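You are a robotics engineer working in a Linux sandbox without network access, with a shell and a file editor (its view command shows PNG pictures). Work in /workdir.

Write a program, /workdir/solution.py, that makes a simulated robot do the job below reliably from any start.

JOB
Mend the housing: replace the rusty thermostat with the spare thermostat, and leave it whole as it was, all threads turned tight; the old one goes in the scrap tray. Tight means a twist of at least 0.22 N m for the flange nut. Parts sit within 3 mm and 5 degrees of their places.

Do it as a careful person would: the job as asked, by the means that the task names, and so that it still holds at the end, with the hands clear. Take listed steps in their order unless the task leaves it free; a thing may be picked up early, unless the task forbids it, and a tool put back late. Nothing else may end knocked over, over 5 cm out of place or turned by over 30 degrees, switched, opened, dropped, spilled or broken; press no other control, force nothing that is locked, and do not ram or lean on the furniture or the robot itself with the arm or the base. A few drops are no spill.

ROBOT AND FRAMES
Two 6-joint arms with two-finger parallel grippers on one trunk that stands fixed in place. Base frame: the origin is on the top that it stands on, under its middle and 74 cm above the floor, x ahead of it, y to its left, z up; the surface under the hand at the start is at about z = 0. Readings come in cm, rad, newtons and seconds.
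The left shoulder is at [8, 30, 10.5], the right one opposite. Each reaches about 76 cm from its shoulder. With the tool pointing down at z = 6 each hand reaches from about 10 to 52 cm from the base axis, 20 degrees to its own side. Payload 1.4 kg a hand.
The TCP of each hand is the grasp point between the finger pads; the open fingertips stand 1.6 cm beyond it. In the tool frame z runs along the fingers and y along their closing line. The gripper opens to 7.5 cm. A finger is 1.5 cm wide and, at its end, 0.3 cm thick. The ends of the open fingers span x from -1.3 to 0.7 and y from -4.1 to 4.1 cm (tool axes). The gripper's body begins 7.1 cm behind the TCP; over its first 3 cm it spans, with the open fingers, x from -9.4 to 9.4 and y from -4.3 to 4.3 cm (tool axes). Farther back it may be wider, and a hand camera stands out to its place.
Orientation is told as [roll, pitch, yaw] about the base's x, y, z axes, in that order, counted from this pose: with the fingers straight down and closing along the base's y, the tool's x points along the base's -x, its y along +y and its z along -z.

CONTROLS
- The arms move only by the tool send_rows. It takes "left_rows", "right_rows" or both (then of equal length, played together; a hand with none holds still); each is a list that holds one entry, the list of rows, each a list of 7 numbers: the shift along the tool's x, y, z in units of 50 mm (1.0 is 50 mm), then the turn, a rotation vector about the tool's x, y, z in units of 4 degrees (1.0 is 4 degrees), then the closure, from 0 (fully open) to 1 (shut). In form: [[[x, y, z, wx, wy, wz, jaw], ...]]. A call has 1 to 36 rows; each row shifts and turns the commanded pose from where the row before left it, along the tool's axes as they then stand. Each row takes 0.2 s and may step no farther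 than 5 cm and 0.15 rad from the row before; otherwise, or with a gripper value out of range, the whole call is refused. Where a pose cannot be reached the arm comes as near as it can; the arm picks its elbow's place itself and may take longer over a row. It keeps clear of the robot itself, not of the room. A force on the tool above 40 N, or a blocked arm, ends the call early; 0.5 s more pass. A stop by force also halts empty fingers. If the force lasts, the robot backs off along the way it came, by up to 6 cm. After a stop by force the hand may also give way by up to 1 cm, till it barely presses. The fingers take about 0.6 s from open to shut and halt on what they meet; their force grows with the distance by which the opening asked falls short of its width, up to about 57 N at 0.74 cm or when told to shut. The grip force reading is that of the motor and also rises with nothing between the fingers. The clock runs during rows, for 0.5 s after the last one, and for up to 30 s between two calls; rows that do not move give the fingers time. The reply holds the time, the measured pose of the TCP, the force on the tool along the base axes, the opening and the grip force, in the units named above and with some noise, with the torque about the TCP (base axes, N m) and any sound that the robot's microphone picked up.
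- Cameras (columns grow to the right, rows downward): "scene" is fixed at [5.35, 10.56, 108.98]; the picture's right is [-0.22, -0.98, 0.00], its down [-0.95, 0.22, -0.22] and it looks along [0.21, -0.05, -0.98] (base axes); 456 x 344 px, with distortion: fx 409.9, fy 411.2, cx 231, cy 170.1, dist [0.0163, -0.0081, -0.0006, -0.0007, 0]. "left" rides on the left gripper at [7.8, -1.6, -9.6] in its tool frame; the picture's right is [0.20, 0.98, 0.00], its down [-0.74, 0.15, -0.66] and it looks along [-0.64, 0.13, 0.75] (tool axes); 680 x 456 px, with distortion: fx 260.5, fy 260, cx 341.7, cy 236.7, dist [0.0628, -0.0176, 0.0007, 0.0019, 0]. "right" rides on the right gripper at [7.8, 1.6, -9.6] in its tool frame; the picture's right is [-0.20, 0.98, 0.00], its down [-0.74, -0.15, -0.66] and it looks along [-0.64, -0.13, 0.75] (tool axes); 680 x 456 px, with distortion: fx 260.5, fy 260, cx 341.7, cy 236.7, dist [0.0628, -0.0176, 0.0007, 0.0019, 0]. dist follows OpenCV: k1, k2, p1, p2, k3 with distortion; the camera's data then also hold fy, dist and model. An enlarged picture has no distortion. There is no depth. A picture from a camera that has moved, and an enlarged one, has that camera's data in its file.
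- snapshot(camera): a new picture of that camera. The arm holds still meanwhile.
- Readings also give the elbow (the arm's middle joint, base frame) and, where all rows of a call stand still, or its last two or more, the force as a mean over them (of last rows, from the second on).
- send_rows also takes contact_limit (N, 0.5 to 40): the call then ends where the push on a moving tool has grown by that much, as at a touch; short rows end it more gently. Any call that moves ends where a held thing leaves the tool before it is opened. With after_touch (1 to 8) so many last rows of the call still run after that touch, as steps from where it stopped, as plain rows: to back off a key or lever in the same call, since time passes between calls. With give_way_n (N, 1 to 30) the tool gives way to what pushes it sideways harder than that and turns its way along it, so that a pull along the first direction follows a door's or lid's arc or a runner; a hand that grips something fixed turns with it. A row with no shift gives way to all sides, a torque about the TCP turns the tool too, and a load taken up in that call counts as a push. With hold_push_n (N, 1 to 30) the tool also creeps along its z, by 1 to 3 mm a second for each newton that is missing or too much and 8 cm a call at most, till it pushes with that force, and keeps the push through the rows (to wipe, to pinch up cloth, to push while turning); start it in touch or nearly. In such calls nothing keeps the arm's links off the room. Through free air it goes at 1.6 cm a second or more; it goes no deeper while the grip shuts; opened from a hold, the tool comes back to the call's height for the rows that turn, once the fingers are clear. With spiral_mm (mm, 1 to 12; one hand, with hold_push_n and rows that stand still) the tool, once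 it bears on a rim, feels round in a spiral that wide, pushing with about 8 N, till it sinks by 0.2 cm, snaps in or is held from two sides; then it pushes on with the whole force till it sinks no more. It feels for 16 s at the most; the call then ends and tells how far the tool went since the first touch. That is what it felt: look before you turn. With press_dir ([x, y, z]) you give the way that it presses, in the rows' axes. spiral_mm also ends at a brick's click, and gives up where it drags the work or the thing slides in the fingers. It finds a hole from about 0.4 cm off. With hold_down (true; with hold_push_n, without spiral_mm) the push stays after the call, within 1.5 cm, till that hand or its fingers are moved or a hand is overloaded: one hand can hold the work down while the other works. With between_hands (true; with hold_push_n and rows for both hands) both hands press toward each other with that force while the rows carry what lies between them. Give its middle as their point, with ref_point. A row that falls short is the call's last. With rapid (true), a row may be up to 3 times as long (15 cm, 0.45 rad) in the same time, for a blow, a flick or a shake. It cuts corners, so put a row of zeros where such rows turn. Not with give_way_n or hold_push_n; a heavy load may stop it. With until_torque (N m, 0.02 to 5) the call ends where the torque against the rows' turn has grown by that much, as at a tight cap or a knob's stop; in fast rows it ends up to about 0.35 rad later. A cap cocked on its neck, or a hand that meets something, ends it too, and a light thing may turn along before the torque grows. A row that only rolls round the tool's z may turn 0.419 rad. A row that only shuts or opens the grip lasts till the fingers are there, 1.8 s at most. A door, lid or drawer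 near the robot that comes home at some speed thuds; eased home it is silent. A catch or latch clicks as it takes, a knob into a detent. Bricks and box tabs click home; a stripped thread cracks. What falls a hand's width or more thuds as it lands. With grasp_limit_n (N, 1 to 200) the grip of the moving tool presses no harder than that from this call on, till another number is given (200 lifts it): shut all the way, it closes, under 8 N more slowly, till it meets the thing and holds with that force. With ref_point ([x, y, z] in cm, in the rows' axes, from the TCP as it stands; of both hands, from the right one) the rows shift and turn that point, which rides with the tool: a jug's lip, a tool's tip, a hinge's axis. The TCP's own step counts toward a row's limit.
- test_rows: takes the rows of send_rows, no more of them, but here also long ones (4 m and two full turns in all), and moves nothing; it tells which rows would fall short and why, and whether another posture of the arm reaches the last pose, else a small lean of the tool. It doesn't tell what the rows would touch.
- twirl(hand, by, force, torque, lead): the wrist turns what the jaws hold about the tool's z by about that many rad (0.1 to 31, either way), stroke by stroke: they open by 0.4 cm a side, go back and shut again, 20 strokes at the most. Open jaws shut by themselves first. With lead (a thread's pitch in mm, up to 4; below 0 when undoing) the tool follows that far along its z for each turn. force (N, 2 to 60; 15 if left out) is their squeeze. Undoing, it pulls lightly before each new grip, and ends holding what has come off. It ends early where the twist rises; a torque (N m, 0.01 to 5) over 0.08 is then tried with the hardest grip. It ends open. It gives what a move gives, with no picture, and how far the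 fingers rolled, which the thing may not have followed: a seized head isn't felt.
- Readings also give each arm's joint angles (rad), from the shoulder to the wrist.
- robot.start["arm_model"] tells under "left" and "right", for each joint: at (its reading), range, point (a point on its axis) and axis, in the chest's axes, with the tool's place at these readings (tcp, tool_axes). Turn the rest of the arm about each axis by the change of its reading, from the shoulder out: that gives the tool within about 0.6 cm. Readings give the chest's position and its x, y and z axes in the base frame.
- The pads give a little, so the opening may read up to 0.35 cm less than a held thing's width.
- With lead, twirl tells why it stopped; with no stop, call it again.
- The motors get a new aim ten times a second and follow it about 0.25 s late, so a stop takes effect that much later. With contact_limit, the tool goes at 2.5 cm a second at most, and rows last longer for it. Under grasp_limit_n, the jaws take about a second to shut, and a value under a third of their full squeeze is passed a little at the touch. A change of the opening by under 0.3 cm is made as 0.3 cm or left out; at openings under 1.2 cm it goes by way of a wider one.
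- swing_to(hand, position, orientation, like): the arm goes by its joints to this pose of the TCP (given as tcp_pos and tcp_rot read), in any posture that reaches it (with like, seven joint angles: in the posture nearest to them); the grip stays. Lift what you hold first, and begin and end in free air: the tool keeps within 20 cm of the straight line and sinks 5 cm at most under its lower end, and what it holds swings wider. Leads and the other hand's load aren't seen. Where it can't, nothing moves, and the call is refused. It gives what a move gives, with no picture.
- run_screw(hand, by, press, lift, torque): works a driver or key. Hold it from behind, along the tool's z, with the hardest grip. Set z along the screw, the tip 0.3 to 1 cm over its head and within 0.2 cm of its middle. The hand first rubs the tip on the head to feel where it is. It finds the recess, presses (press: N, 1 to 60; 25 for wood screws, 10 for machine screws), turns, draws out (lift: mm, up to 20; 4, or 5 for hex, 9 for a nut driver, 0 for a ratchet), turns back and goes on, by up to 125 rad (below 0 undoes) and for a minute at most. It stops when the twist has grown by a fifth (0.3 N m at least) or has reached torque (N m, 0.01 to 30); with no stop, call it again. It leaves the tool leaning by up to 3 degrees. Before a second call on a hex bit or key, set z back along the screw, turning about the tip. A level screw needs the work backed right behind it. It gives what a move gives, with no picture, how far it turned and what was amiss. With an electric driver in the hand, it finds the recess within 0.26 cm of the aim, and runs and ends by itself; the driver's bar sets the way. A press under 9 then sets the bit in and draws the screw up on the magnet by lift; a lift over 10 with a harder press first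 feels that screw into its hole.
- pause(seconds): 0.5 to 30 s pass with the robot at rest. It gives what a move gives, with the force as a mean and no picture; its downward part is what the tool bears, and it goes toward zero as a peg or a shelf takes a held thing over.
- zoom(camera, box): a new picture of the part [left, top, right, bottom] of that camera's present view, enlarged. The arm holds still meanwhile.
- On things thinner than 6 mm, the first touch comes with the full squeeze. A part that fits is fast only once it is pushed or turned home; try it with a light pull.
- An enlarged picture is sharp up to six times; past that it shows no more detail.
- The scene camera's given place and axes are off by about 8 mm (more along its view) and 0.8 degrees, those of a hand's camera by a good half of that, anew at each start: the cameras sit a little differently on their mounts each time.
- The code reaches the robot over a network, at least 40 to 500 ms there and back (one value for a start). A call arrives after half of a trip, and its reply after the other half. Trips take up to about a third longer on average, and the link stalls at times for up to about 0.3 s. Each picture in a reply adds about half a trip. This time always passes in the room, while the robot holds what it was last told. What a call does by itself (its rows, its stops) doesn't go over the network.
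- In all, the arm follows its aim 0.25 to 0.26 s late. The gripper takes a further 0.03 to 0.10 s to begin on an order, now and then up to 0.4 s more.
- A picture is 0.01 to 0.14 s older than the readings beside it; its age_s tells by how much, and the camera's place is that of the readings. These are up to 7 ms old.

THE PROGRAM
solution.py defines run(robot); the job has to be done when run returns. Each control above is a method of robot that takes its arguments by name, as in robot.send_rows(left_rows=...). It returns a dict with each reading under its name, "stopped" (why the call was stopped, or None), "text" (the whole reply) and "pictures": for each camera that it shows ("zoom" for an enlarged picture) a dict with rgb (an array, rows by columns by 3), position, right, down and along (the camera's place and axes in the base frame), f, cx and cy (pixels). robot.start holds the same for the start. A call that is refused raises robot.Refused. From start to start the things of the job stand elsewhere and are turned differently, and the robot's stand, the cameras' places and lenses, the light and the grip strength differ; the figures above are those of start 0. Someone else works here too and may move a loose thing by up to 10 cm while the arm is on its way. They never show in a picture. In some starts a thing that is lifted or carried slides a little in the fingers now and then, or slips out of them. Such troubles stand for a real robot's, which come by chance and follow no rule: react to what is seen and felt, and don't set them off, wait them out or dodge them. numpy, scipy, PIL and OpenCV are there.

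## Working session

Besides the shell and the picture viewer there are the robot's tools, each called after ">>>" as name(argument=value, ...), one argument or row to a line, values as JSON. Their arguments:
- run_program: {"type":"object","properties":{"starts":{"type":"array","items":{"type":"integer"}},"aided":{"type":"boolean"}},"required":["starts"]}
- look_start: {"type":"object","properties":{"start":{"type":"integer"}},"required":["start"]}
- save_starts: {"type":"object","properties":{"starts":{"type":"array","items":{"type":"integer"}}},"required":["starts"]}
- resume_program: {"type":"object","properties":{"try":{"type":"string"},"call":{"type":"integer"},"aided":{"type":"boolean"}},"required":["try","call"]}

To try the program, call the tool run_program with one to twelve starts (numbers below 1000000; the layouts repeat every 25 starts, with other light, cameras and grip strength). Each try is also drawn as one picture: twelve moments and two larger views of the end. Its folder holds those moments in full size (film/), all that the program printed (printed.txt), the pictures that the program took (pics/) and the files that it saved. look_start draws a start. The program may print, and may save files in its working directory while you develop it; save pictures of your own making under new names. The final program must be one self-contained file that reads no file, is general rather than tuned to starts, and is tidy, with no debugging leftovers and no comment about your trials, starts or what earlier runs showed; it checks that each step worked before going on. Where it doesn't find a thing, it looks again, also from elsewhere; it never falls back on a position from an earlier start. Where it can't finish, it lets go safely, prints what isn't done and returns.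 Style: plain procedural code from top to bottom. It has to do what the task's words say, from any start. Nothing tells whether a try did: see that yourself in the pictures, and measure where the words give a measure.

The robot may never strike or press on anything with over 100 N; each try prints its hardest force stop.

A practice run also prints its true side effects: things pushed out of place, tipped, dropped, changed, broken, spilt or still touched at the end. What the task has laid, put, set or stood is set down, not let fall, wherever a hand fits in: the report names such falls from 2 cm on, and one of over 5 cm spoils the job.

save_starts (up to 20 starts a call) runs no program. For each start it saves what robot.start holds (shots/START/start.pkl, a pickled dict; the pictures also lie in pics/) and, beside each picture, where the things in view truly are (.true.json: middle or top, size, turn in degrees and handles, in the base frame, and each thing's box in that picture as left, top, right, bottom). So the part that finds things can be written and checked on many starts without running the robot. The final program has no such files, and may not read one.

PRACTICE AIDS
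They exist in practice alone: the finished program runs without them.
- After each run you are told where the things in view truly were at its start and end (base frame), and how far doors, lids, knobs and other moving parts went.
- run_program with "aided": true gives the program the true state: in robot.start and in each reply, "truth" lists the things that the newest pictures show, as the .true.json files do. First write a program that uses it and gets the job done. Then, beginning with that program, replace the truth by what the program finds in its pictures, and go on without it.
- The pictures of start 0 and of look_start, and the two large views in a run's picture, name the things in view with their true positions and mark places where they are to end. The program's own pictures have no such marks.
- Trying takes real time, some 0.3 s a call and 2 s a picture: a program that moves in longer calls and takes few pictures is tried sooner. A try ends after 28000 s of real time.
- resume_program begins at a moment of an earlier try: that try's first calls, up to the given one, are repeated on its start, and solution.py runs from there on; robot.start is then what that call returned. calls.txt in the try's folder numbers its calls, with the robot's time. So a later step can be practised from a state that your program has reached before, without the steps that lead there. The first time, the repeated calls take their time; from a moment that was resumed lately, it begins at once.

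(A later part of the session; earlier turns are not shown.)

```bash
cd /workdir && grep -n "GZ" runs/023_start100/log.txt | head -50; cat x6.py; wc -l src/*.py
```

```text
3: 414  594 GZ start E [-0.04 -0.01  6.96] yaw -0.1 tilt 0.2 | [-0.    0.01  6.76] yaw -0.1 tilt 1.7 m0.79 | [0.   0.01 6.75] yaw -0.1 tilt 1.4 m0.79 r [ 0.03 -0.    9.77] yaw -0.1 tilt 0.3 F [-1.1  0.   0. ] T [0.   0.03 0.  ] w 5.33
6: 418  598 GZ up E [ 0.   -0.02  7.68] yaw -0.4 tilt 0.4 | [ 0.03 -0.02  7.37] yaw -0.6 tilt 0.8 m0.82 | [ 0.05 -0.03  7.3 ] yaw -0.5 tilt 0.4 m0.80 r [ 0.06  0.   10.49] yaw -0.3 tilt 0.3 F [-1.7 -0.6 -2.6] T [-0.02 -0.09  0.03] w 5.33
9: 422  609 GZ wait E [ 0.01 -0.01  7.68] yaw -0.4 tilt 0.2 | [ 0.04 -0.02  7.38] yaw -0.6 tilt 0.7 m0.80 | [ 0.15 -0.03  6.92] yaw -0.4 tilt 1.7 m0.63 r [ 0.07  0.   10.49] yaw -0.4 tilt 0.0 F [-1.4 -0.5 -2.2] T [-0.02 -0.04  0.02] w 5.33
14: 428  614 GZ x E [ 0.02 -0.01  7.88] yaw -0.5 tilt 0.7 | [ 0.05 -0.02  7.57] yaw -0.6 tilt 0.7 m0.83 | [ 0.18 -0.01  7.02] yaw -0.3 tilt 0.6 m0.62 r [ 0.07 -0.01 10.69] yaw -0.4 tilt 0.7 F [-1.1 -0.5 -2.5] T [0.01 0.   0.  ] w 5.33
19: 434  620 GZ y E [-0.   -0.02  7.87] yaw -0.6 tilt 0.9 | [ 0.02 -0.02  7.55] yaw -0.7 tilt 0.9 m0.83 | [ 0.15 -0.02  7.  ] yaw -0.4 tilt 0.5 m0.63 r [ 0.07 -0.03 10.67] yaw -0.5 tilt 0.9 F [-2.6 -1.6 -2.7] T [0.03 0.04 0.02] w 5.33
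24: 440  625 GZ rz E [-0.06 -0.01  7.81] yaw -0.2 tilt 0.9 | [-0.03 -0.01  7.51] yaw -0.3 tilt 1.1 m0.79 | [ 0.   -0.02  7.41] yaw -0.3 tilt 0.7 m0.77 r [ 0.01  0.02 10.62] yaw -0.1 tilt 0.8 F [ 0.3  0.2 -1.3] T [ 0.01  0.06 -0.03] w 5.33
29: 446  630 GZ rx E [-0.   -0.01  7.79] yaw -0.3 tilt 1.0 | [ 0.03 -0.01  7.47] yaw -0.5 tilt 1.2 m0.81 | [ 0.15 -0.01  6.95] yaw -0.1 tilt 1.1 m0.63 r [ 0.06  0.02 10.59] yaw -0.3 tilt 0.9 F [6.2 4.2 0.9] T [-0.07  0.09  0.02] w 5.33
34: 452  636 GZ ry E [ 0.01 -0.02  7.89] yaw -0.5 tilt 0.6 | [ 0.04 -0.01  7.58] yaw -0.6 tilt 0.8 m0.83 | [ 0.17 -0.01  7.03] yaw -0.2 tilt 0.6 m0.65 r [ 0.08 -0.01 10.7 ] yaw -0.4 tilt 0.6 F [-6.6 -3.1 -4.9] T [ 0.06 -0.01  0.02] w 5.33
37: 456  640 GZ top E [0.01 0.04 8.87] yaw -0.5 tilt 0.5 | [0.03 0.04 8.55] yaw -0.6 tilt 0.7 m0.84 | [0.02 0.01 6.59] yaw 0.1 tilt 0.5 m0.30 r [ 0.07  0.05 11.68] yaw -0.4 tilt 0.8 F [-1.1 -0.7 -2.6] T [ 0.01 -0.01  0.  ] w 5.33
40: 460  644 GZ twist E [ 0.03 -0.18  8.99] yaw 14.3 tilt 0.9 | [ 0.1  -0.15  8.81] yaw 14.1 tilt 1.0 m0.31 | [0.01 0.02 6.64] yaw -0.7 tilt 0.4 m0.77 r [ 0.11 -0.16 11.8 ] yaw 14.4 tilt 0.9 F [-5.3 -5.9 -4.7] T [-0.01 -0.07 -0.1 ] w 5.33
43: 464  647 GZ end E [ 0.05 -0.14  9.81] yaw 14.7 tilt 1.0 | [ 0.11 -0.13  9.66] yaw 14.6 tilt 1.0 m0.23 | [-0.02 -0.    6.65] yaw -0.6 tilt 0.5 m0.65 r [ 0.12 -0.11 12.62] yaw 14.8 tilt 1.0 F [-1.9 -2.1 -2.5] T [ 0.05  0.   -0.01] w 5.33
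def gz(h,tag):
    locate_hand(h);check_load(h,'elbow');E=pose_of('elbow');v=look(h,E[:3,3]-UP,7);out=[]
    for G in (E@frame((0,0,-.3)),pose_of('housing')@frame((0,0,DECK_Z))):
        p,m=fit([(v,h['pose']@h['mount'],[(GASKET,EYE)],hiding(['gasket']))],G,spread(.1,.1,.2,3,1,1));out.append('%s m%.2f'%(rel(p),m))
    show(h,'GZ '+tag+' E '+rel(E)+' | '+' | '.join(out))
def run(robot):
    restore(robot,'/workdir/runs/022_start100/s0410.pkl');take_in(robot.start);h=hands['right'];h['aim']=h['read'];P=h['pose']
    def go(x=0,y=0,z=0,rx=0,ry=0,rz=0):follow(h,line(h['pose'],shifted(P,np.r_[x,y,z,np.radians([rx,ry,rz])]),.4))
    gz(h,'start')
    go(z=1.);gz(h,'up');take_in(robot.pause(seconds=8));gz(h,'wait')
    for k,a in (('x',.6),('y',.6),('rz',4),('rx',7),('ry',10)):
        go(z=1.,**{k:a});show(h,k);go(z=1.,**{k:-a});show(h,k);go(z=1.);gz(h,k)
    go(z=2.15);gz(h,'top');go(z=2.15,rz=15);gz(h,'twist');go(z=3,rz=15);gz(h,'end')
  122 src/a_geo.py
   86 src/b_models.py
  191 src/c_fit.py
  388 src/d_arm.py
   91 src/e_see.py
  149 src/f_spot.py
  260 src/g_carry.py
  167 src/h_nut.py
  125 src/y_main.py
 1579 total
```

```bash
cd /workdir && cat src/a_geo.py src/b_models.py src/c_fit.py src/d_arm.py
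```

```text
"""Replace the thermostat of a bolted housing with two arms and their hand cameras.

Lengths are in cm. Poses are 4 x 4 matrices. Things are found by fitting the edges of
simple solid models to pictures; the housing serves as the landmark from which the
true pose of each hand is measured.
"""
import cv2
import numpy as np
from scipy.spatial import ConvexHull
from scipy.spatial.transform import Rotation

inv = np.linalg.inv
norm = np.linalg.norm
EYE = np.eye(4)
UP = np.array([0., 0., 1.])
TOOL_DOWN = np.diag([-1., 1., -1.])


# ---------------------------------------------------------------- poses

def frame(place=(0, 0, 0), axes=None, yaw=0.):
    pose = np.eye(4)
    pose[:3, :3] = Rotation.from_euler('z', yaw, degrees=True).as_matrix() if axes is None else axes
    pose[:3, 3] = place
    return pose


def twist(x):
    return frame(x[:3], Rotation.from_rotvec(x[3:]).as_matrix())


def untwist(pose):
    return np.r_[pose[:3, 3], Rotation.from_matrix(pose[:3, :3]).as_rotvec()]


def apply(pose, points):
    return np.asarray(points, float) @ pose[:3, :3].T + pose[:3, 3]


def spread(x, y, z, rx, ry, rz):
    """Standard deviations of a pose, given in cm and degrees."""
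    return np.maximum(np.r_[x, y, z, np.radians([rx, ry, rz])], 1e-4)


def wrap(angle, period=360.):
    return (angle + period / 2) % period - period / 2


def heading(vector):
    return float(np.degrees(np.arctan2(vector[1], vector[0])))


def level(angle):
    """The level unit vector with this heading."""
    return np.array([np.cos(np.radians(angle)), np.sin(np.radians(angle)), 0.])


def yaw_of(pose):
    return heading(pose[:3, 0])


def tilt_of(pose):
    return float(np.degrees(np.arccos(np.clip(pose[2, 2], -1, 1))))


# ---------------------------------------------------------------- solids

def lathe(profile, x=0., y=0., sides=32, phase=0.):
    a = np.radians(phase) + np.arange(sides) * 2 * np.pi / sides
    return np.vstack([np.c_[x + r * np.cos(a), y + r * np.sin(a), np.full(sides, z)] for r, z in profile])


def prism(polygon, z0, z1):
    return np.array([[x, y, z] for z in (z0, z1) for x, y in polygon], float)


def block(x0, x1, y0, y1, z0, z1):
    return prism([(x0, y0), (x1, y0), (x1, y1), (x0, y1)], z0, z1)


def hoop(x, z, lean, radius):
    """A circle round (x, 0, z) whose axis leans from z toward x."""
    axes = Rotation.from_euler('y', lean, degrees=True).as_matrix()
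    return apply(frame((x, 0, z), axes), lathe([(radius, 0)], sides=24))


def solid(points, colour, show='all'):
    """A convex solid. show: 'all' edges, its 'outline' only, or 'none' (it only hides others)."""
    hull = ConvexHull(points)
    planes = hull.equations
    edges = np.array([[*np.delete(hull.simplices[i], k), i, j]
                      for i, others in enumerate(hull.neighbors) for k, j in enumerate(others)
                      if j > i and planes[i, :3] @ planes[j, :3] < 1 - 1e-6])
    faces = planes[edges[:, 2:]]
    middle = (points.max(0) + points.min(0)) / 2
    return dict(points=points, edges=edges[:, :2], faces=faces, colour=colour, show=show,
                sharp=((faces[:, 0, :3] * faces[:, 1, :3]).sum(1) < .88) & (show == 'all'),
                planes=np.unique(planes.round(6), axis=0), middle=middle,
                radius=norm(points - middle, axis=1).max() + .1)


def circle(radius, z, x=0., y=0., sides=32):
    """A round edge that hides nothing, such as the rim of a hole."""
    index = np.arange(sides)
    return dict(points=lathe([(radius, z + .01)], x, y, sides), edges=np.c_[index, np.roll(index, 1)],
                faces=np.tile([0, 0, 1, -z], (sides, 2, 1)), sharp=np.ones(sides, bool),
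                show='all', planes=None, colour=None)


def entry(body, origin, rays, grow=0.):
    """At which multiple of each ray it enters the solid; infinite where it misses."""
    depth = np.full(len(rays), np.inf)
    to = body['middle'] - origin
    near = np.flatnonzero(to @ to - (rays @ to) ** 2 / (rays * rays).sum(1) < body['radius'] ** 2)
    if len(near):
        normals = body['planes'][:, :3]
        slope = rays[near] @ normals.T
        slope[np.abs(slope) < 1e-9] = 1e-9
        t = -(normals @ origin + body['planes'][:, 3] - grow) / slope
        first, last = np.where(slope < 0, t, -np.inf).max(1), np.where(slope > 0, t, np.inf).min(1)
        depth[near] = np.where((first < last) & (last > 0), first, np.inf)
    return depth


# ---------------------------------------------------------------- the things of the job

STUD_Y = 4.3            # the two studs, either side of the housing's axis
DECK_Z = 6.6            # top of the housing
STUD_TOP = 8.9
GASKET_THICK = .3
FLANGE_THICK = .9
NUT_SEAT = DECK_Z + GASKET_THICK + FLANGE_THICK
THERMOSTAT_SEAT = 3.47
REST_TOP = 1.2
TRAY_FLOOR = .4
CLUTTER_HEIGHT = 3.8    # the holder and the tools on the bench are lower
TIP = 1.6               # fingertips beyond the TCP


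def flange(thick, colour):
    """The lozenge shape that gasket and elbow share."""
    bodies = [solid(lathe([(3.4, 0), (3.4, thick)]), colour)]
    for side in (1, -1):
        web = [(x * s, y * side) for x, y in ((2.27, 2.43), (1.06, 4.6)) for s in (1, -1)]
        bodies.append(solid(lathe([(1.25, 0), (1.25, thick)], 0, side * STUD_Y, 24), colour))
        bodies.append(solid(prism(web, 0, thick), colour))
    return bodies


def housing_model():
    bodies = [solid(block(-5.98, 5.98, -7.99, 7.99, 0, .76), 'blue'),
              solid(lathe([(3.4, .7), (3.4, DECK_Z)]), 'dark', 'outline'),
              solid(np.vstack([hoop(x, 3.2, 90, 1.3) for x in (3, 7.5)]), 'dark')]
    for x, y, phase in ((4.8, 6.8, 22), (4.8, -6.8, 56), (-4.8, 6.8, 4), (-4.8, -6.8, 38)):
        bodies.append(solid(lathe([(.73, .8), (.73, 1.28)], x, y, 6, phase), 'steel'))
    for side in (1, -1):
        ear = [(x * s, y * side) for x, y in ((2.27, 2.43), (.85, 5.0), (.01, 5.4)) for s in (1, -1)]
        bodies.append(solid(prism(ear, .7, DECK_Z), 'dark', 'none'))
        bodies.append(solid(lathe([(.39, DECK_Z), (.39, 8.65), (.3, STUD_TOP)], 0, side * STUD_Y, 20), 'steel'))
    return bodies


def elbow_model():
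    bodies = flange(FLANGE_THICK, 'steel')
    bodies.append(solid(lathe([(2.7, .8), (2.7, 2.6), (2.5, 3.3), (1.7, 4.0)]), 'steel'))
    path = [(0, 3.8, 0), (0, 4.07, 0), (.11, 4.59, 24), (.43, 5.02, 48), (.89, 5.29, 72.5), (5.09, 6.61, 72.5)]
    for a, b in zip(path, path[1:]):
        bodies.append(solid(np.vstack([hoop(*a, 1.5), hoop(*b, 1.5)]), 'steel', 'outline'))
    bodies.append(solid(np.vstack([hoop(4.71, 6.49, 72.5, 1.66), hoop(*path[-1], 1.66)]), 'steel'))
    return bodies


def thermostat_model(metal, boss):
    """It stands on its foot; the bridge that it is held by runs along x."""
    return [solid(lathe([(1.73, 3), (1.5, 3.29)]), boss, 'none'), circle(1.76, 3), circle(1.51, 3.29),
            solid(np.vstack([block(-2.07, 2.07, -.5, .5, 3.03, 3.04), block(-.91, .91, -.5, .5, 4.86, 4.87)]), metal),
            solid(lathe([(.31, 4.87), (.31, 4.97)], sides=16), boss, 'outline'),
            solid(lathe([(2.7, 2.85), (2.7, 3)]), metal, 'outline'),
            solid(lathe([(1.3, 0), (1.3, 3)]), metal, 'none'),
            solid(lathe([(1.58, .61), (1.58, .76)]), metal, 'outline')]


def surface_points(model):
    """Points about half a centimetre apart on the edges of a model."""
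    points = np.vstack([np.linspace(a, b, int(norm(b - a) / .5) + 2) for body in model
                        for a, b in body['points'][body['edges']]])
    return points[np.unique((points / .3).round(), axis=0, return_index=True)[1]]


def finger_model(width):
    tip = [(.7, 0, TIP), (.7, .266, TIP), (-.563, .2, TIP), (-.563, 0, TIP)]
    knee = [(.66, 0, -1.155), (.7, .744, -1.155), (-2.655, .5, -1.155), (-2.655, 0, -1.155)]
    root = [(.66, .3, -5.4), (.737, 2.475, -5.4), (-6.99, 2.116, -5.4), (-6.99, .407, -5.4)]
    return [solid((np.array(piece) + [0, width / 2 + .02, 0]) * [1, side, 1], 'dark', 'outline')
            for side in (1, -1) for piece in (tip + knee, knee + root)]


HOUSING = housing_model()
ELBOW = elbow_model()
GASKET = flange(GASKET_THICK, 'green') + [solid(block(-5.4, 5.4, -1.085, 1.085, 0, GASKET_THICK), 'green'),
                                          circle(2.4, GASKET_THICK)]
REST = [solid(block(-2.5, 2.5, y, y + 1, 0, REST_TOP), 'wood') for y in (-3.4, 2.4)]
REST += [solid(block(-.8, .8, -2.4, 2.4, 0, .3), 'wood')]
TRAY = [solid(np.vstack([lathe([(.52, 0), (.6, 2.15)], x, y, 12) for x in (-5.89, 5.89) for y in (-4.4, 4.4)]),
              'red', 'outline')]
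NUT = [solid(lathe([(.85, 0), (.85, .13)], sides=24), 'brass'),
       solid(lathe([(.752, .1), (.752, .78)], sides=6), 'brass')]
PALM = [solid(block(-9.4, 1.2, -7, 7, -9, TIP - 6.9), 'dark', 'none')]


# ---------------------------------------------------------------- fitting models to pictures

def camera_pose(picture):
    return frame(picture['position'], np.c_[picture['right'], picture['down'], picture['along']])


def project(view, points):
    return points[..., :2] / points[..., 2:] * view['f'] + [view['cx'], view['cy']]


def sample(image, pixels):
    shape = pixels.shape[:-1]
    flat = pixels.reshape(len(pixels), -1, 2).astype('f4')
    values = cv2.remap(image, flat, None, cv2.INTER_LINEAR, borderMode=cv2.BORDER_REPLICATE)
    return values.reshape(shape + image.shape[2:])


def edge_maps(view):
    """Colour gradients and, for eight edge directions, the nearest edge pixel."""
    if 'gradient' not in view:
        image = cv2.GaussianBlur(np.sqrt(view['rgb'].astype('f4') / 255), (0, 0), 1.)
        gx, gy = cv2.Sobel(image, -1, 1, 0) / 8, cv2.Sobel(image, -1, 0, 1) / 8
        floor = max(.006, 3.2 * float(np.median(np.abs(gx).max(2))))
        edges = cv2.Canny((gx * 1e4).astype('i2'), (gy * 1e4).astype('i2'), floor * 1e4, floor * 1.6e4,
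                          L2gradient=True) > 0
        angle = np.degrees(np.arctan2(2 * (gx * gy).sum(2), (gx * gx - gy * gy).sum(2))) / 2
        nearest = np.full((8, *edges.shape, 2), -1e3, 'f4')
        for k in range(8):
            chosen = edges & (np.abs(wrap(angle - 22.5 * k, 180)) < 19)
            if chosen.any():
                labels = cv2.distanceTransformWithLabels((~chosen).astype('u1'), cv2.DIST_L2, 3,
                                                         labelType=cv2.DIST_LABEL_PIXEL)[1]
                nearest[k] = np.argwhere(chosen)[:, ::-1][labels - 1]
        view.update(gradient=np.dstack([gx, gy]), nearest=nearest, floor=floor)
    return view


def outline(view, parts, others=(), gap=5.):
    """Points on the visible edges of the parts, and the edges' directions, in the camera's frame.

    parts and others are lists of (model, pose in the camera's frame); others only hide.
    """
    rows = [np.zeros((0, 8))]
    for i, (model, pose) in enumerate(parts):
        eye = np.r_[inv(pose)[:3, 3], 1]
        for j, body in enumerate(model):
            if body['show'] == 'none':
                continue
            front = body['faces'] @ eye > 0
            ends = apply(pose, body['points'])[body['edges']]
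            ends = ends[((front[:, 0] != front[:, 1]) | front[:, 0] & body['sharp']) & (ends[..., 2] > 1).all(1)]
            if len(ends):
                length = norm(np.diff(project(view, ends), axis=1)[:, 0], axis=1)
                total = np.cumsum(length)
                at = np.arange(gap / 2, total[-1], gap)
                k = np.searchsorted(total, at)
                along = ends[k, 1] - ends[k, 0]
                share = .03 + .94 * (total[k] - at) / length[k]
                rows.append(np.c_[ends[k, 0] + along * share[:, None], along, np.tile([i, j], (len(k), 1))])
    rows = np.vstack(rows)
    pixels = project(view, rows[:, :3])
    rows = rows[(pixels > 4).all(1) & (pixels < np.array(view['rgb'].shape[1::-1]) - 5).all(1)]
    for i, (model, pose) in enumerate([*parts, *others]):
        eye = inv(pose)[:3, 3]
        for j, body in enumerate(model):
            if body['planes'] is None:
                continue
            rays = rows[:, :3] @ pose[:3, :3]
            hidden = entry(body, eye, rays, -.004) < 1
            own = rows[:, 6] == i
            close = np.flatnonzero(own & ~hidden & (norm(eye + rays - body['middle'], axis=1) < body['radius']))
            hidden[close] = (np.c_[eye + rays[close], np.ones(len(close))] @ body['planes'].T).max(1) < .004
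            rows = rows[~hidden | own & (rows[:, 7] == j)]
    return rows[:, :3], rows[:, 3:6]


def edge_normals(view, points, directions):
    along = project(view, points + 1e-3 * directions) - project(view, points)
    return np.c_[-along[:, 1], along[:, 0]] / (norm(along, axis=1)[:, None] + 1e-12)


def edge_offsets(view, pixels, normals, reach):
    """How far along each normal the picture's edge lies, and how clear it is (0 to 1)."""
    steps = np.arange(-reach - .5, reach + .6, .5)
    tangents = np.c_[normals[:, 1], -normals[:, 0]]
    line = pixels[:, None] + normals[:, None] * steps[None, :, None]
    slope = np.mean([np.concatenate([sample(view['gradient'][..., c:c + 3], line + k * tangents[:, None])
                                     for c in (0, 3)], 2) for k in (-1.5, 0, 1.5)], 0)
    across, along = (norm(slope[..., :3] * d[:, None, :1] + slope[..., 3:] * d[:, None, 1:], axis=2)
                     for d in (normals, tangents))
    middle = across[:, 1:-1]
    peak = (middle >= across[:, :-2]) & (middle > across[:, 2:]) & (middle > 2 * along[:, 1:-1])
    merit = (peak & (middle > view['floor'])) * np.minimum(middle, .05) ** .7
    merit = merit * np.exp(-1.6 * (steps[1:-1] / reach) ** 2)
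    i, k = np.arange(len(pixels)), merit.argmax(1) + 1
    bend = np.minimum(across[i, k - 1] - 2 * across[i, k] + across[i, k + 1], -1e-9)
    offsets = steps[k] + np.clip(.25 * (across[i, k - 1] - across[i, k + 1]) / bend, -.5, .5)
    return offsets, (merit.max(1) > 0) * np.minimum(across[i, k] / .025, 1)


def edge_samples(shots, pose, count):
    """For each shot: its view, the camera from the group's frame, and edge points and normals."""
    found = []
    for view, camera, parts, others in shots:
        seen = inv(camera) @ pose
        points, directions = outline(edge_maps(view), [(m, seen @ p) for m, p in parts],
                                     [(m, inv(camera) @ p) for m, p in others], 4.)
        keep = np.linspace(0, len(points) - 1, min(len(points), count // len(shots))).astype(int)
        if len(keep):
            found.append((view, seen, apply(inv(seen), points[keep]),
                          edge_normals(view, points[keep], directions[keep])))
    return found


def pixel_slopes(view, seen, moved, normals):
    """Pixels of group points, and how they shift along the normals with the group's twist."""
    points = apply(seen, moved)
    points[..., 2] = np.maximum(points[..., 2], 1)
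    depth = points[..., 2:]
    away = -(normals * points[..., :2]).sum(-1, keepdims=True) / depth
    slope = np.concatenate([np.broadcast_to(normals, moved[..., :2].shape), away], -1) * view['f'] / depth
< truncated lines 332-443 >
...ift and turn from one pose to another, along the base's axes."""
    return np.r_[target[:3, 3] - pose[:3, 3], cv2.Rodrigues(target[:3, :3] @ pose[:3, :3].T)[0][:, 0]]


def shifted(pose, gap):
    return frame(pose[:3, 3] + gap[:3], cv2.Rodrigues(gap[3:])[0] @ pose[:3, :3])


def joints_for(hand, target, q=None):
    """Joint angles for this pose of the tool, whether or not they lie within the joints' ranges."""
    if q is None:
        azimuth = heading(target[:3, 3] - shoulder(hand))
        swing, roll = np.radians([azimuth, wrap(heading(-target[:3, 0]) - azimuth)]) * np.sign(hand['axes'][[0, 5], 2])
        q = np.r_[swing, 0, 1.7, 1.3, 1.57, roll]
    scale = np.array([1, 1, 1, 20, 20, 20])
    for _ in range(25):
        pose, jacobian = forward(hand, q)
        gap, jacobian = gap_between(pose, target) * scale, jacobian * scale[:, None]
        if norm(gap) < .003:
            return q
        step = np.linalg.solve(jacobian.T @ jacobian + .1 * np.eye(6), jacobian.T @ gap)
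        q = q + step * min(1, .4 / np.abs(step).max())
    return np.full(6, 9.)


def joint_margin(hand, q):
    return float(np.degrees(np.minimum(q - hand['ranges'][:, 0], hand['ranges'][:, 1] - q).min()))


def error_terms(hand, q, slack=0.):
    """How each term of the error model shifts and turns the tool."""
    pose, jacobian = forward(hand, q)
    base = np.eye(6)
    base[:3, 3:] = np.cross(np.eye(3), pose[:3, 3] - shoulder(hand)).T
    return np.hstack([jacobian, jacobian[:, :1] * slack, np.kron(np.eye(2), pose[:3, :3]), base, jacobian])


def reading_for(hand, target):
    """The reading at which the tool truly has this pose, and the joint angles there."""
    read, q = shifted(target, gap_between(hand['pose'], hand['read'])), None
    for _ in range(2):
        q = joints_for(hand, read, q)
        error = error_terms(hand, q) @ hand['error']
        read = frame(target[:3, 3] - error[:3], cv2.Rodrigues(-error[3:])[0] @ target[:3, :3])
    return read, q


def set_reading(hand, read, q=None):
    """Take in the tool's read pose and work out its true one."""
    q = joints_for(hand, read, hand['q'] if q is None else q)
    hand['slack'] = float(np.clip(hand['slack'] + (q[0] - hand['q'][0]) / PLAY, -1, 1))
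    hand['travel'] += norm(q - hand['q'])
    hand.update(read=read, q=q, pose=shifted(read, error_terms(hand, q, hand['slack']) @ hand['error']))


def age_error(hand):
    """Forget the passing part of the error, the more the farther the arm has moved."""
    keep = np.r_[np.ones(len(ERROR_DOUBT) - 6), np.full(6, .9 * np.exp(-hand['travel'] / .5))]
    hand['error'] = hand['error'] * keep
    hand['doubt'] = hand['doubt'] * np.outer(keep, keep) + np.diag((1 - keep ** 2) * ERROR_DOUBT ** 2)
    hand['travel'] = 0.
    set_reading(hand, hand['read'])


def learn_error(hand, true):
    """Update the error model with a measured pose of the tool (a Kalman step)."""
    terms = error_terms(hand, hand['q'], hand['slack'])
    gain = hand['doubt'] @ terms.T @ inv(terms @ hand['doubt'] @ terms.T
                                         + np.diag(spread(.01, .01, .01, .07, .07, .07) ** 2))
    hand['error'] = hand['error'] + gain @ (gap_between(hand['read'], true) - terms @ hand['error'])
    hand['doubt'] = hand['doubt'] - gain @ terms @ hand['doubt']
    set_reading(hand, hand['read'])


def pose_doubt(hand):
    """Standard deviations of the tool's true pose, along its own axes."""
    terms = np.kron(np.eye(2), hand['pose'][:3, :3].T) @ error_terms(hand, hand['q'])
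    return np.sqrt(np.diag(terms @ hand['doubt'] @ terms.T))


def read_pose(reply, name):
    return frame(reply[name + '_tcp_pos'], Rotation.from_euler('xyz', reply[name + '_tcp_rot']).as_matrix() @ TOOL_DOWN)


def new_hand(name, start):
    model, lens = start['arm_model'][name], start['pictures'][name]
    axes = np.array(model['axis'])[JOINTS]
    mount = inv(read_pose(start, name)) @ camera_pose(lens)
    error = np.zeros(len(ERROR_DOUBT))
    error[6] = -PLAY
    return dict(name=name, chest=frame(start['chest position'], np.transpose(start['chest axes'])),
                axes=axes / norm(axes, axis=1)[:, None], points=np.array(model['point'])[JOINTS],
                zero=np.array(model['at'])[JOINTS], ranges=np.array(model['range'])[JOINTS],
                tool=frame(model['tcp'], Rotation.from_matrix(np.transpose(model['tool_axes'])).as_matrix()),
                q=np.array(model['at'])[JOINTS], error=error, doubt=np.diag(ERROR_DOUBT ** 2), slack=0., travel=0.,
                lens=lens, given_mount=mount, mount=mount, jaw=0., aim=read_pose(start, name),
                drag=np.zeros(6), sag=np.zeros(6))


def take_in(reply):
    for name, hand in hands.items():
        set_reading(hand, read_pose(reply, name), np.array(reply[name + '_joint angles'])[JOINTS])
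        hand.update(width=reply[name + '_width'], force=np.array(reply[name + '_contact_force']),
                    torque=np.array(reply[name + '_torque']))
    return reply


def pose_of(name):
    """The pose of a hand or a thing; what is held or stacked moves with its carrier."""
    if name in hands:
        return hands[name]['pose']
    return EYE if name is None else pose_of(things[name]['on']) @ things[name]['pose']


def placed(name):
    """Whether it is known where a thing is."""
    return name not in things or not things[name]['lost'] and placed(things[name]['on'])


def put(name, pose, on=None):
    """Note a thing's pose in the base frame, and what carries it."""
    things[name].update(pose=inv(pose_of(on)) @ pose, on=on, lost=False)


def tool_pose(place, yaw, tilt=0., toward=0.):
    """The tool pointing down, its camera opposite the heading yaw, leaning by tilt toward a heading."""
    lean = cv2.Rodrigues(np.cross(level(toward), UP) * np.radians(tilt))[0]
    return frame(place, lean @ frame(yaw=yaw)[:3, :3] @ TOOL_DOWN)


def raised(pose, height):
    return frame((0, 0, height)) @ pose


def miss(pose, target):
    """How far apart two poses of the tool are; a degree counts as 0.6 mm."""
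    gap = gap_between(pose, target)
    return norm(gap[:3]) + 3.5 * norm(gap[3:])


# ---------------------------------------------------------------- moving

def send(hand, rows, **options):
    """Play rows and keep track of the commanded pose; tell whether they ran without the stop that was asked for."""
    for first in range(0, len(rows), 36):
        chunk = np.array(rows[first:first + 36], float)
        reply = take_in(link['robot'].send_rows(**{hand['name'] + '_rows': [chunk.tolist()]}, **options))
        hand['jaw'] = chunk[-1, 6]
        for row in chunk:
            hand['aim'] = hand['aim'] @ twist(np.r_[row[:3] * 5, np.radians(row[3:6] * 4)])
        if reply['stopped']:
            hand['aim'] = hand['read']
            if 'until_torque' not in options:
                raise Mishap(f"the {hand['name']} hand was stopped: {reply['stopped']}")
            return False
    return True


def rows_between(pose, target, jaw):
    """Rows that lead straight from one commanded pose to another."""
    shift, rotation = np.split(untwist(inv(pose) @ target), 2)
    count = int(max(1, np.ceil(norm(shift) / 3), np.ceil(norm(rotation) / .147)))
    return [[*(cv2.Rodrigues(-rotation * k / count)[0] @ shift / count / 5), *np.degrees(rotation / count) / 4, jaw]
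            for k in range(count)]


def jaw_rows(width):
    return [[0, 0, 0, 0, 0, 0, 1 - width / FULL_WIDTH]]


def set_jaws(hand, width, force=200):
    send(hand, jaw_rows(width) * (1 if width else 2), grasp_limit_n=force)


def true_joints(hand):
    return hand['q'] + np.r_[hand['error'][6] * hand['slack'], np.zeros(5)]


def aim_for(hand, pose, before):
    """What to command for a true pose, aiming off for friction and sag, and the joint angles there."""
    read, q = reading_for(hand, pose)
    hand['drag'] = np.where(np.abs(q - before) > 7e-4, np.sign(q - before) * LAG, hand['drag'])
    return shifted(read, forward(hand, q)[1] @ (hand['drag'] + hand['sag'])), q


def follow(hand, path, width=None, **options):
    """Go through these true poses; first set the jaws, if a width is given."""
    rows = [] if width is None else jaw_rows(width)
    jaw, aim, q = rows[0][6] if rows else hand['jaw'], hand['aim'], true_joints(hand)
    for pose in path:
        ahead, q = aim_for(hand, pose, q)
        rows += rows_between(aim, ahead, jaw)
        aim = ahead
    return send(hand, rows, **options)


def step_to(hand, pose):
    """Go to a near pose by the joints. Rows add up small errors in the commanded pose; this clears them."""
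    aim, q = aim_for(hand, pose, true_joints(hand))
    if joint_margin(hand, joints_for(hand, aim, q)) < 1:
        return follow(hand, line(hand['pose'], pose, 1.))
    try:
        reply = take_in(link['robot'].swing_to(
            hand=hand['name'], position=aim[:3, 3].tolist(), like=np.insert(q, 2, 0).tolist(),
            orientation=Rotation.from_matrix(aim[:3, :3] @ TOOL_DOWN).as_euler('xyz').tolist()))
    except link['robot'].Refused:
        return follow(hand, line(hand['pose'], pose, 1.))
    hand['aim'] = hand['read'] if reply['stopped'] else aim
    if reply['stopped']:
        raise Mishap(f"the {hand['name']} hand was stopped: {reply['stopped']}")


def note_sag(hand, target, share=1.):
    """In free air, what the joints fall short by is added to their aims, up to a bound."""
    short = reading_for(hand, target)[1] - true_joints(hand)
    hand['sag'] = np.clip(hand['sag'] + share * np.clip(short, -.012, .012), -.025, .025)


def line(pose, target, step):
    gap = gap_between(pose, target)
    count = int(max(1, np.ceil(norm(gap[:3]) / step), np.ceil(norm(gap[3:]) / .13)))
    return [shifted(pose, gap * k / count) for k in range(1, count + 1)]


def trim(hand, target, within):
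    """Correct the hand's pose in free air until it is within so much of the target."""
    for _ in range(6):
        if miss(hand['pose'], target) < within:
            break
        note_sag(hand, target, .7)
        step_to(hand, target)


def move(hand, target, within=.3, step=1.):
    """Go straight to a nearby pose."""
    follow(hand, line(hand['pose'], target, step))
    trim(hand, target, within)


# ---------------------------------------------------------------- finding a way

POST = lathe([(3.5, z) for z in range(0, 60, 2)], sides=12)
COLUMN = lathe([(5.5, z) for z in range(-10, 16, 2)], sides=16)     # round each shoulder
BODY = [solid(block(-9.4, 9.4, -4.3, 4.3, -11.5, -7.1), 'dark'),
        solid(block(-9.4, 2, -7.5, 7.5, -20, -8.5), 'dark')]


def reach_to_spare(hand, pose):
    """How many degrees the joints have left at this pose; below zero it is out of reach."""
    return joint_margin(hand, reading_for(hand, pose)[1])


def load_of(hand):
    return next((name for name, thing in things.items() if thing['on'] == hand['name']), None)


def obstacles(*skip):
    """Points on all that stands in the hands' way."""
    return np.vstack([POST] + [COLUMN + shoulder(hand) for hand in hands.values()]
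                     + [apply(pose_of(name), thing['points']) for name, thing in things.items()
                        if placed(name) and thing['on'] not in hands and name not in skip])


def room(solids, pose, points):
    """The gap between these solids at this pose and the nearest of the points."""
    local = apply(inv(pose), points)
    gap = 6.
    for body in solids:
        near = local[norm(local - body['middle'], axis=1) < body['radius'] + gap]
        if len(near):
            gap = min(gap, (near @ body['planes'][:, :3].T + body['planes'][:, 3]).max(1).min())
    return gap


def aloft(hand, pose, height):
    """The pose raised to a height, leaning outward as far as the wrist needs."""
    place = np.r_[pose[:2, 3], max(height, pose[2, 3])]
    outward = np.cross(level(heading(place - shoulder(hand))), UP)
    for tilt in np.radians(np.arange(0, 50, 4)):
        leaning = frame(place, cv2.Rodrigues(outward * tilt)[0] @ pose[:3, :3])
        if reach_to_spare(hand, leaning) > 1:
            return leaning
    return frame(place, pose[:3, :3])


def route(hand, target, height):
    """Up, across at this height and down again, in short steps of the joints; None if out of reach."""
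    poses = [aloft(hand, hand['pose'], z) for z in np.arange(height, hand['pose'][2, 3], -3)[::-1]]
    poses += [aloft(hand, target, z) for z in np.arange(height, target[2, 3], -3)]
    corners = [true_joints(hand)] + [reading_for(hand, pose)[1] for pose in poses + [target]]
    if min(joint_margin(hand, q) for q in corners[1:]) < -1:
        return None
    path = []
    for a, b in zip(corners, corners[1:]):
        gap = gap_between(forward(hand, a)[0], forward(hand, b)[0])
        count = int(max(1, np.ceil(norm(gap[:3]) / 2.4), np.ceil(max(norm(gap[3:]), np.abs(b - a).max()) / .125)))
        for q in np.linspace(a, b, count + 1)[1:]:
            path.append(shifted(forward(hand, q)[0], error_terms(hand, q) @ hand['error']))
    return path[:-1] + [target]


def clear_way(hand, target):
    """The lowest way to a pose that keeps the gripper and its load clear of everything."""
    load, solids, points = load_of(hand), BODY + finger_model(hand['width']), obstacles()
    if load:
        solids = solids + [solid(apply(things[load]['pose'], things[load]['points']), None)]
    corners = np.vstack([body['points'] for body in solids])
    best, way = -np.inf, None
    for height in range(0, 28, 2):
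        path = route(hand, target, height)
        if path is None:
            continue
        poses = [hand['pose']] + [step for a, b in zip([hand['pose']] + path, path) for step in line(a, b, 1.3)]
        gaps = np.array([[room(solids, pose, points), apply(pose, corners)[:, 2].min() - CLUTTER_HEIGHT]
                         for pose in poses])
        places = np.array([pose[:2, 3] for pose in poses])
        near_ends = [gaps[k] - .3 + norm(places - places[k], axis=1)[:, None] * [.3, 1.5] for k in (0, -1)]
        margin = (gaps - np.minimum(np.min(near_ends, 0), 1.5)).min()
        if margin > best:
            best, way = margin, path
        if best > 0:
            break
    if best < -1:
        raise Mishap(f"the {hand['name']} hand has no clear way")
    return way


def round_shoulder(hand, bearing, distance, height, yaw):
    """A pose of the hand at this bearing and distance from its shoulder."""
    return aloft(hand, tool_pose(shoulder(hand) * [1, 1, 0] + distance * level(bearing), yaw), height)


def go_home(hand):
    outward = 20 * np.sign(shoulder(hand)[1])
    follow(hand, clear_way(hand, round_shoulder(hand, outward, 22, 16.5, outward)))


def travel(hand, target, within=.3):
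    """Go to a pose, once the other hand is out of the way."""
    if link['working'] not in (None, hand['name']):
        go_home(hands[link['working']])
    link['working'] = hand['name']
    follow(hand, clear_way(hand, target))
    step_to(hand, target)
    trim(hand, target, within)
```

```bash
cd /workdir && sed -n 120,191p src/c_fit.py; sed -n 1,50p src/d_arm.py; cat src/e_see.py
```

```text
    points[..., 2] = np.maximum(points[..., 2], 1)
    depth = points[..., 2:]
    away = -(normals * points[..., :2]).sum(-1, keepdims=True) / depth
    slope = np.concatenate([np.broadcast_to(normals, moved[..., :2].shape), away], -1) * view['f'] / depth
    slope = slope @ seen[:3, :3]
    return project(view, points), np.concatenate([slope, np.cross(moved, slope)], -1)


def search(shots, pose, sigma, starts):
    """Slide many random guesses onto the nearest edges; return the best few distinct twists."""
    samples = edge_samples(shots, pose, 260)
    count = sum(len(points) for _, _, points, _ in samples)
    if count < 12:
        return [np.zeros(6)]
    x = np.random.default_rng(0).normal(size=(starts, 6)) * sigma * np.linspace(0, 1.5, starts)[:, None] ** .5
    span = np.sqrt(np.mean(np.concatenate([
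        ((pixel_slopes(view, seen, points, normals)[1] * sigma) ** 2).sum(1)
        for view, seen, points, normals in samples])))
    for reach in np.geomspace(np.clip(span / 2, 3, 25), 1.5, 14):
        turns = Rotation.from_rotvec(x[:, 3:]).as_matrix()
        matrix, vector, merit = np.diag(sigma ** -2.)[None], -x / sigma ** 2, 0
        for view, seen, points, normals in samples:
            pixels, slopes = pixel_slopes(view, seen, points @ turns.transpose(0, 2, 1) + x[:, None, :3], normals)
            at = np.clip(pixels.round().astype(int), 0, np.array(view['rgb'].shape[1::-1]) - 1)
            bins = np.round(np.degrees(np.arctan2(normals[:, 1], normals[:, 0])) / 22.5).astype(int) % 8
            miss = view['nearest'][bins[None], at[..., 1], at[..., 0]] - pixels
            weight = 1 / (1 + (miss ** 2).sum(2) / reach ** 2 / 2) ** 2
            weighted = slopes.transpose(0, 2, 1) * (weight * 150 / count / reach ** 2)[:, None]
            matrix = matrix + weighted @ slopes
            vector = vector + (weighted @ (miss * normals).sum(2)[..., None])[..., 0]
            merit = merit + weight.sum(1) / count
        x = x + np.linalg.solve(matrix, vector[..., None])[..., 0]
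    order = np.argsort(-merit + .003 * ((x / sigma) ** 2).sum(1))
    best = [order[0]]
    for k in order[1:]:
        if len(best) < 3 and merit[k] > .85 * merit[best[0]] and norm((x[best] - x[k]) / sigma, axis=1).min() > .5:
            best.append(k)
    return x[best]


def refine(shots, pose, sigma, x):
    """Fit to a fraction of a pixel; return the twist and the share of the edges that match."""
    match = 0.
    for reach in (4., 2.5, 2.):
        samples = edge_samples(shots, pose @ twist(x), 1200)
        if sum(len(points) for _, _, points, _ in samples) < 12:
            return x, 0.
        slopes, offsets, clear = [], [], []
        for view, seen, points, normals in samples:
            pixels, slope = pixel_slopes(view, seen, points, normals)
            offset, weight = edge_offsets(view, pixels, normals, reach)
            slopes.append(slope), offsets.append(offset), clear.append(weight)
        slopes, offsets, clear = map(np.concatenate, (slopes, offsets, clear))
        step = np.zeros(6)
        for _ in range(4):
            miss = offsets - slopes @ step
            weighted = slopes.T * (clear / (1 + (3 * miss / reach) ** 2) * .3)
            step = np.linalg.solve(weighted @ slopes + np.diag(sigma ** -2.), weighted @ offsets - x / sigma ** 2)
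        x = untwist(twist(x) @ twist(step))
        match = float(np.mean((clear > 0) * (.5 + .5 * clear) * np.exp(-(miss / 1.3) ** 2)))
    return x, match


def fit(shots, pose, sigma, starts=60):
    """Fit the pose of a rigid group of parts, and tell how well it matches (0 to 1).

    Each shot is (view, camera pose, parts, others): the parts' poses are in the group's frame,
    all other poses in one common frame. sigma is the doubt about the pose in its own axes.
    """
    results = [refine(shots, pose, sigma, x) for x in search(shots, pose, sigma, starts)]
    x, match = max(results, key=lambda r: r[1] - .002 * ((r[0] / sigma) ** 2).sum())
    return pose @ twist(x), match


# ---------------------------------------------------------------- the arms and their errors

JOINTS = [0, 1, 3, 4, 5, 6]
FULL_WIDTH = 7.5
PLAY = np.radians(.14)      # slack of the shoulder's upright joint, to either side
LAG = np.radians([.22, .2, .18, .18, .15, .18])     # how far friction and slack hold each joint back
# Doubt about the terms of a hand's error: joint offsets, slack, tool, base, and what comes and goes.
PASSING_DOUBT = np.radians([.08, .04, .05, .15, .1, .07])
ERROR_DOUBT = np.r_[np.radians([.8, 1, 1, 1.7, 1.7, 3.2, .05]), spread(.15, .15, .15, .3, .3, .3),
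                    spread(1.5, 1.5, .3, .5, .5, 3), PASSING_DOUBT]

link = {}       # the robot, and the hand that is at work
hands = {}      # name: what is known of that hand
things = {}     # name: model, pose, and what carries it


class Trouble(Exception):
    """A step can't be done."""


class Mishap(Trouble):
    """A step went wrong and may be tried again."""


def shoulder(hand):
    return apply(hand['chest'], hand['points'][0])


def forward(hand, q):
    """The tool's pose at these joint angles, and its Jacobian."""
    pose, points, axes = hand['chest'], [], []
    for axis, point, angle in zip(hand['axes'], hand['points'], q - hand['zero']):
        points.append(apply(pose, point))
        axes.append(pose[:3, :3] @ axis)
        turn = cv2.Rodrigues(axis * angle)[0]
        pose = pose @ frame(point - turn @ point, turn)
    pose = pose @ hand['tool']
    return pose, np.vstack([np.cross(axes, pose[:3, 3] - points).T, np.transpose(axes)])


def gap_between(pose, target):
    """The shift and turn from one pose to another, along the base's axes."""
    return np.r_[target[:3, 3] - pose[:3, 3], cv2.Rodrigues(target[:3, :3] @ pose[:3, :3].T)[0][:, 0]]


def shifted(pose, gap):
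    return frame(pose[:3, 3] + gap[:3], cv2.Rodrigues(gap[3:])[0] @ pose[:3, :3])



# ---------------------------------------------------------------- looking

def enlarge(hand, box):
    view = link['robot'].zoom(camera=hand['name'], box=[float(b) for b in box])['pictures']['zoom']
    set_reading(hand, camera_pose(view) @ inv(hand['given_mount']))
    return view


def look(hand, centre, radius):
    """An enlarged picture of what lies within radius of this point."""
    lens = hand['lens']
    size = np.array(lens['rgb'].shape[1::-1])
    point = apply(inv(hand['pose'] @ hand['mount']), centre)
    half = np.minimum(lens['f'] * radius / max(point[2], 3) * size / size[1], size / 2)
    middle = np.clip(project(lens, point), half, size - half)
    return enlarge(hand, [*(middle - half), *(middle + half)])


def gripper(hand):
    return [(PALM, hand['pose']), (finger_model(hand['width']), hand['pose'])]


def hiding(names):
    """The grippers and all known things but these, as models with their poses."""
    return ([part for hand in hands.values() for part in gripper(hand)]
            + [(things[name]['model'], pose_of(name)) for name in things if placed(name) and name not in names])


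def shot(hand, view, names, origin, base=EYE):
    """What fit needs of one picture: these things as a group with that origin, in the frame base."""
    return (view, inv(base) @ hand['pose'] @ hand['mount'],
            [(things[name]['model'], inv(origin) @ pose_of(name)) for name in names],
            [(model, inv(base) @ pose) for model, pose in hiding(names)])


def calibrate_camera(hand):
    """Find where the camera truly sits from the outlines of the fingers."""
    pivot, shots = frame(hand['given_mount'][:3, 3]), []
    for width, box in ((1.5, (240, 150, 440, 284)), (4.1, (240, 150, 440, 284)), (FULL_WIDTH, (130, 150, 570, 445))):
        set_jaws(hand, width)
        shots.append((enlarge(hand, box), hand['given_mount'],
                      [(finger_model(hand['width']), inv(pivot))], [(PALM, EYE)]))
    pose, match = fit(shots, pivot, spread(.35, .35, .35, .3, .3, .3))
    hand['mount'] = pivot @ inv(pose) @ hand['given_mount']
    return match > .5


def stack():
    """The housing and the parts on it that can't turn."""
    return ['housing'] + [n for n in ('gasket', 'elbow') if things[n]['on'] == 'housing']


def in_view(hand, point):
    seen = apply(inv(hand['pose'] @ hand['mount']), point)
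    size = np.array(hand['lens']['rgb'].shape[1::-1])
    return seen[2] > 3 and (np.abs(project(hand['lens'], seen) / size - .5) < .47).all()


def locate_hand(hand):
    """Measure the hand's true pose against the housing; tell whether that worked."""
    centre = apply(pose_of('housing'), (0, 0, 4))
    if not in_view(hand, centre):
        return False
    view = look(hand, centre, 10)
    age_error(hand)
    sigma = np.maximum(1.5 * pose_doubt(hand), spread(.15, .15, .15, .5, .5, .5))
    pose, match = fit([shot(hand, view, stack(), hand['pose'], hand['pose'])], EYE, sigma,
                      100 if sigma[:3].max() > .3 else 25)
    if match > .5:
        learn_error(hand, hand['pose'] @ inv(pose))
    return match > .5


def measure(hand, name, sigma, axes=None):
    """Measure a thing where it is thought to be; tell whether it is there.

    sigma is the doubt about its pose, along its own axes or the given ones.
    """
    thing = things[name]
    view = look(hand, apply(pose_of(name), thing['middle']), thing['radius'] + 1 + 2 * sigma[:2].max())
    before = pose_of(name)
    origin = frame(apply(before, thing['middle']), before[:3, :3] if axes is None else axes)
    found, match = fit([shot(hand, view, [name], origin)], origin, sigma)
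    if match < .5:
        return False
    pose = found @ inv(origin) @ before
    turn = yaw_of(inv(before) @ pose)
    put(name, pose @ frame(yaw=wrap(turn, thing['period']) - turn), thing['on'])
    return True
```

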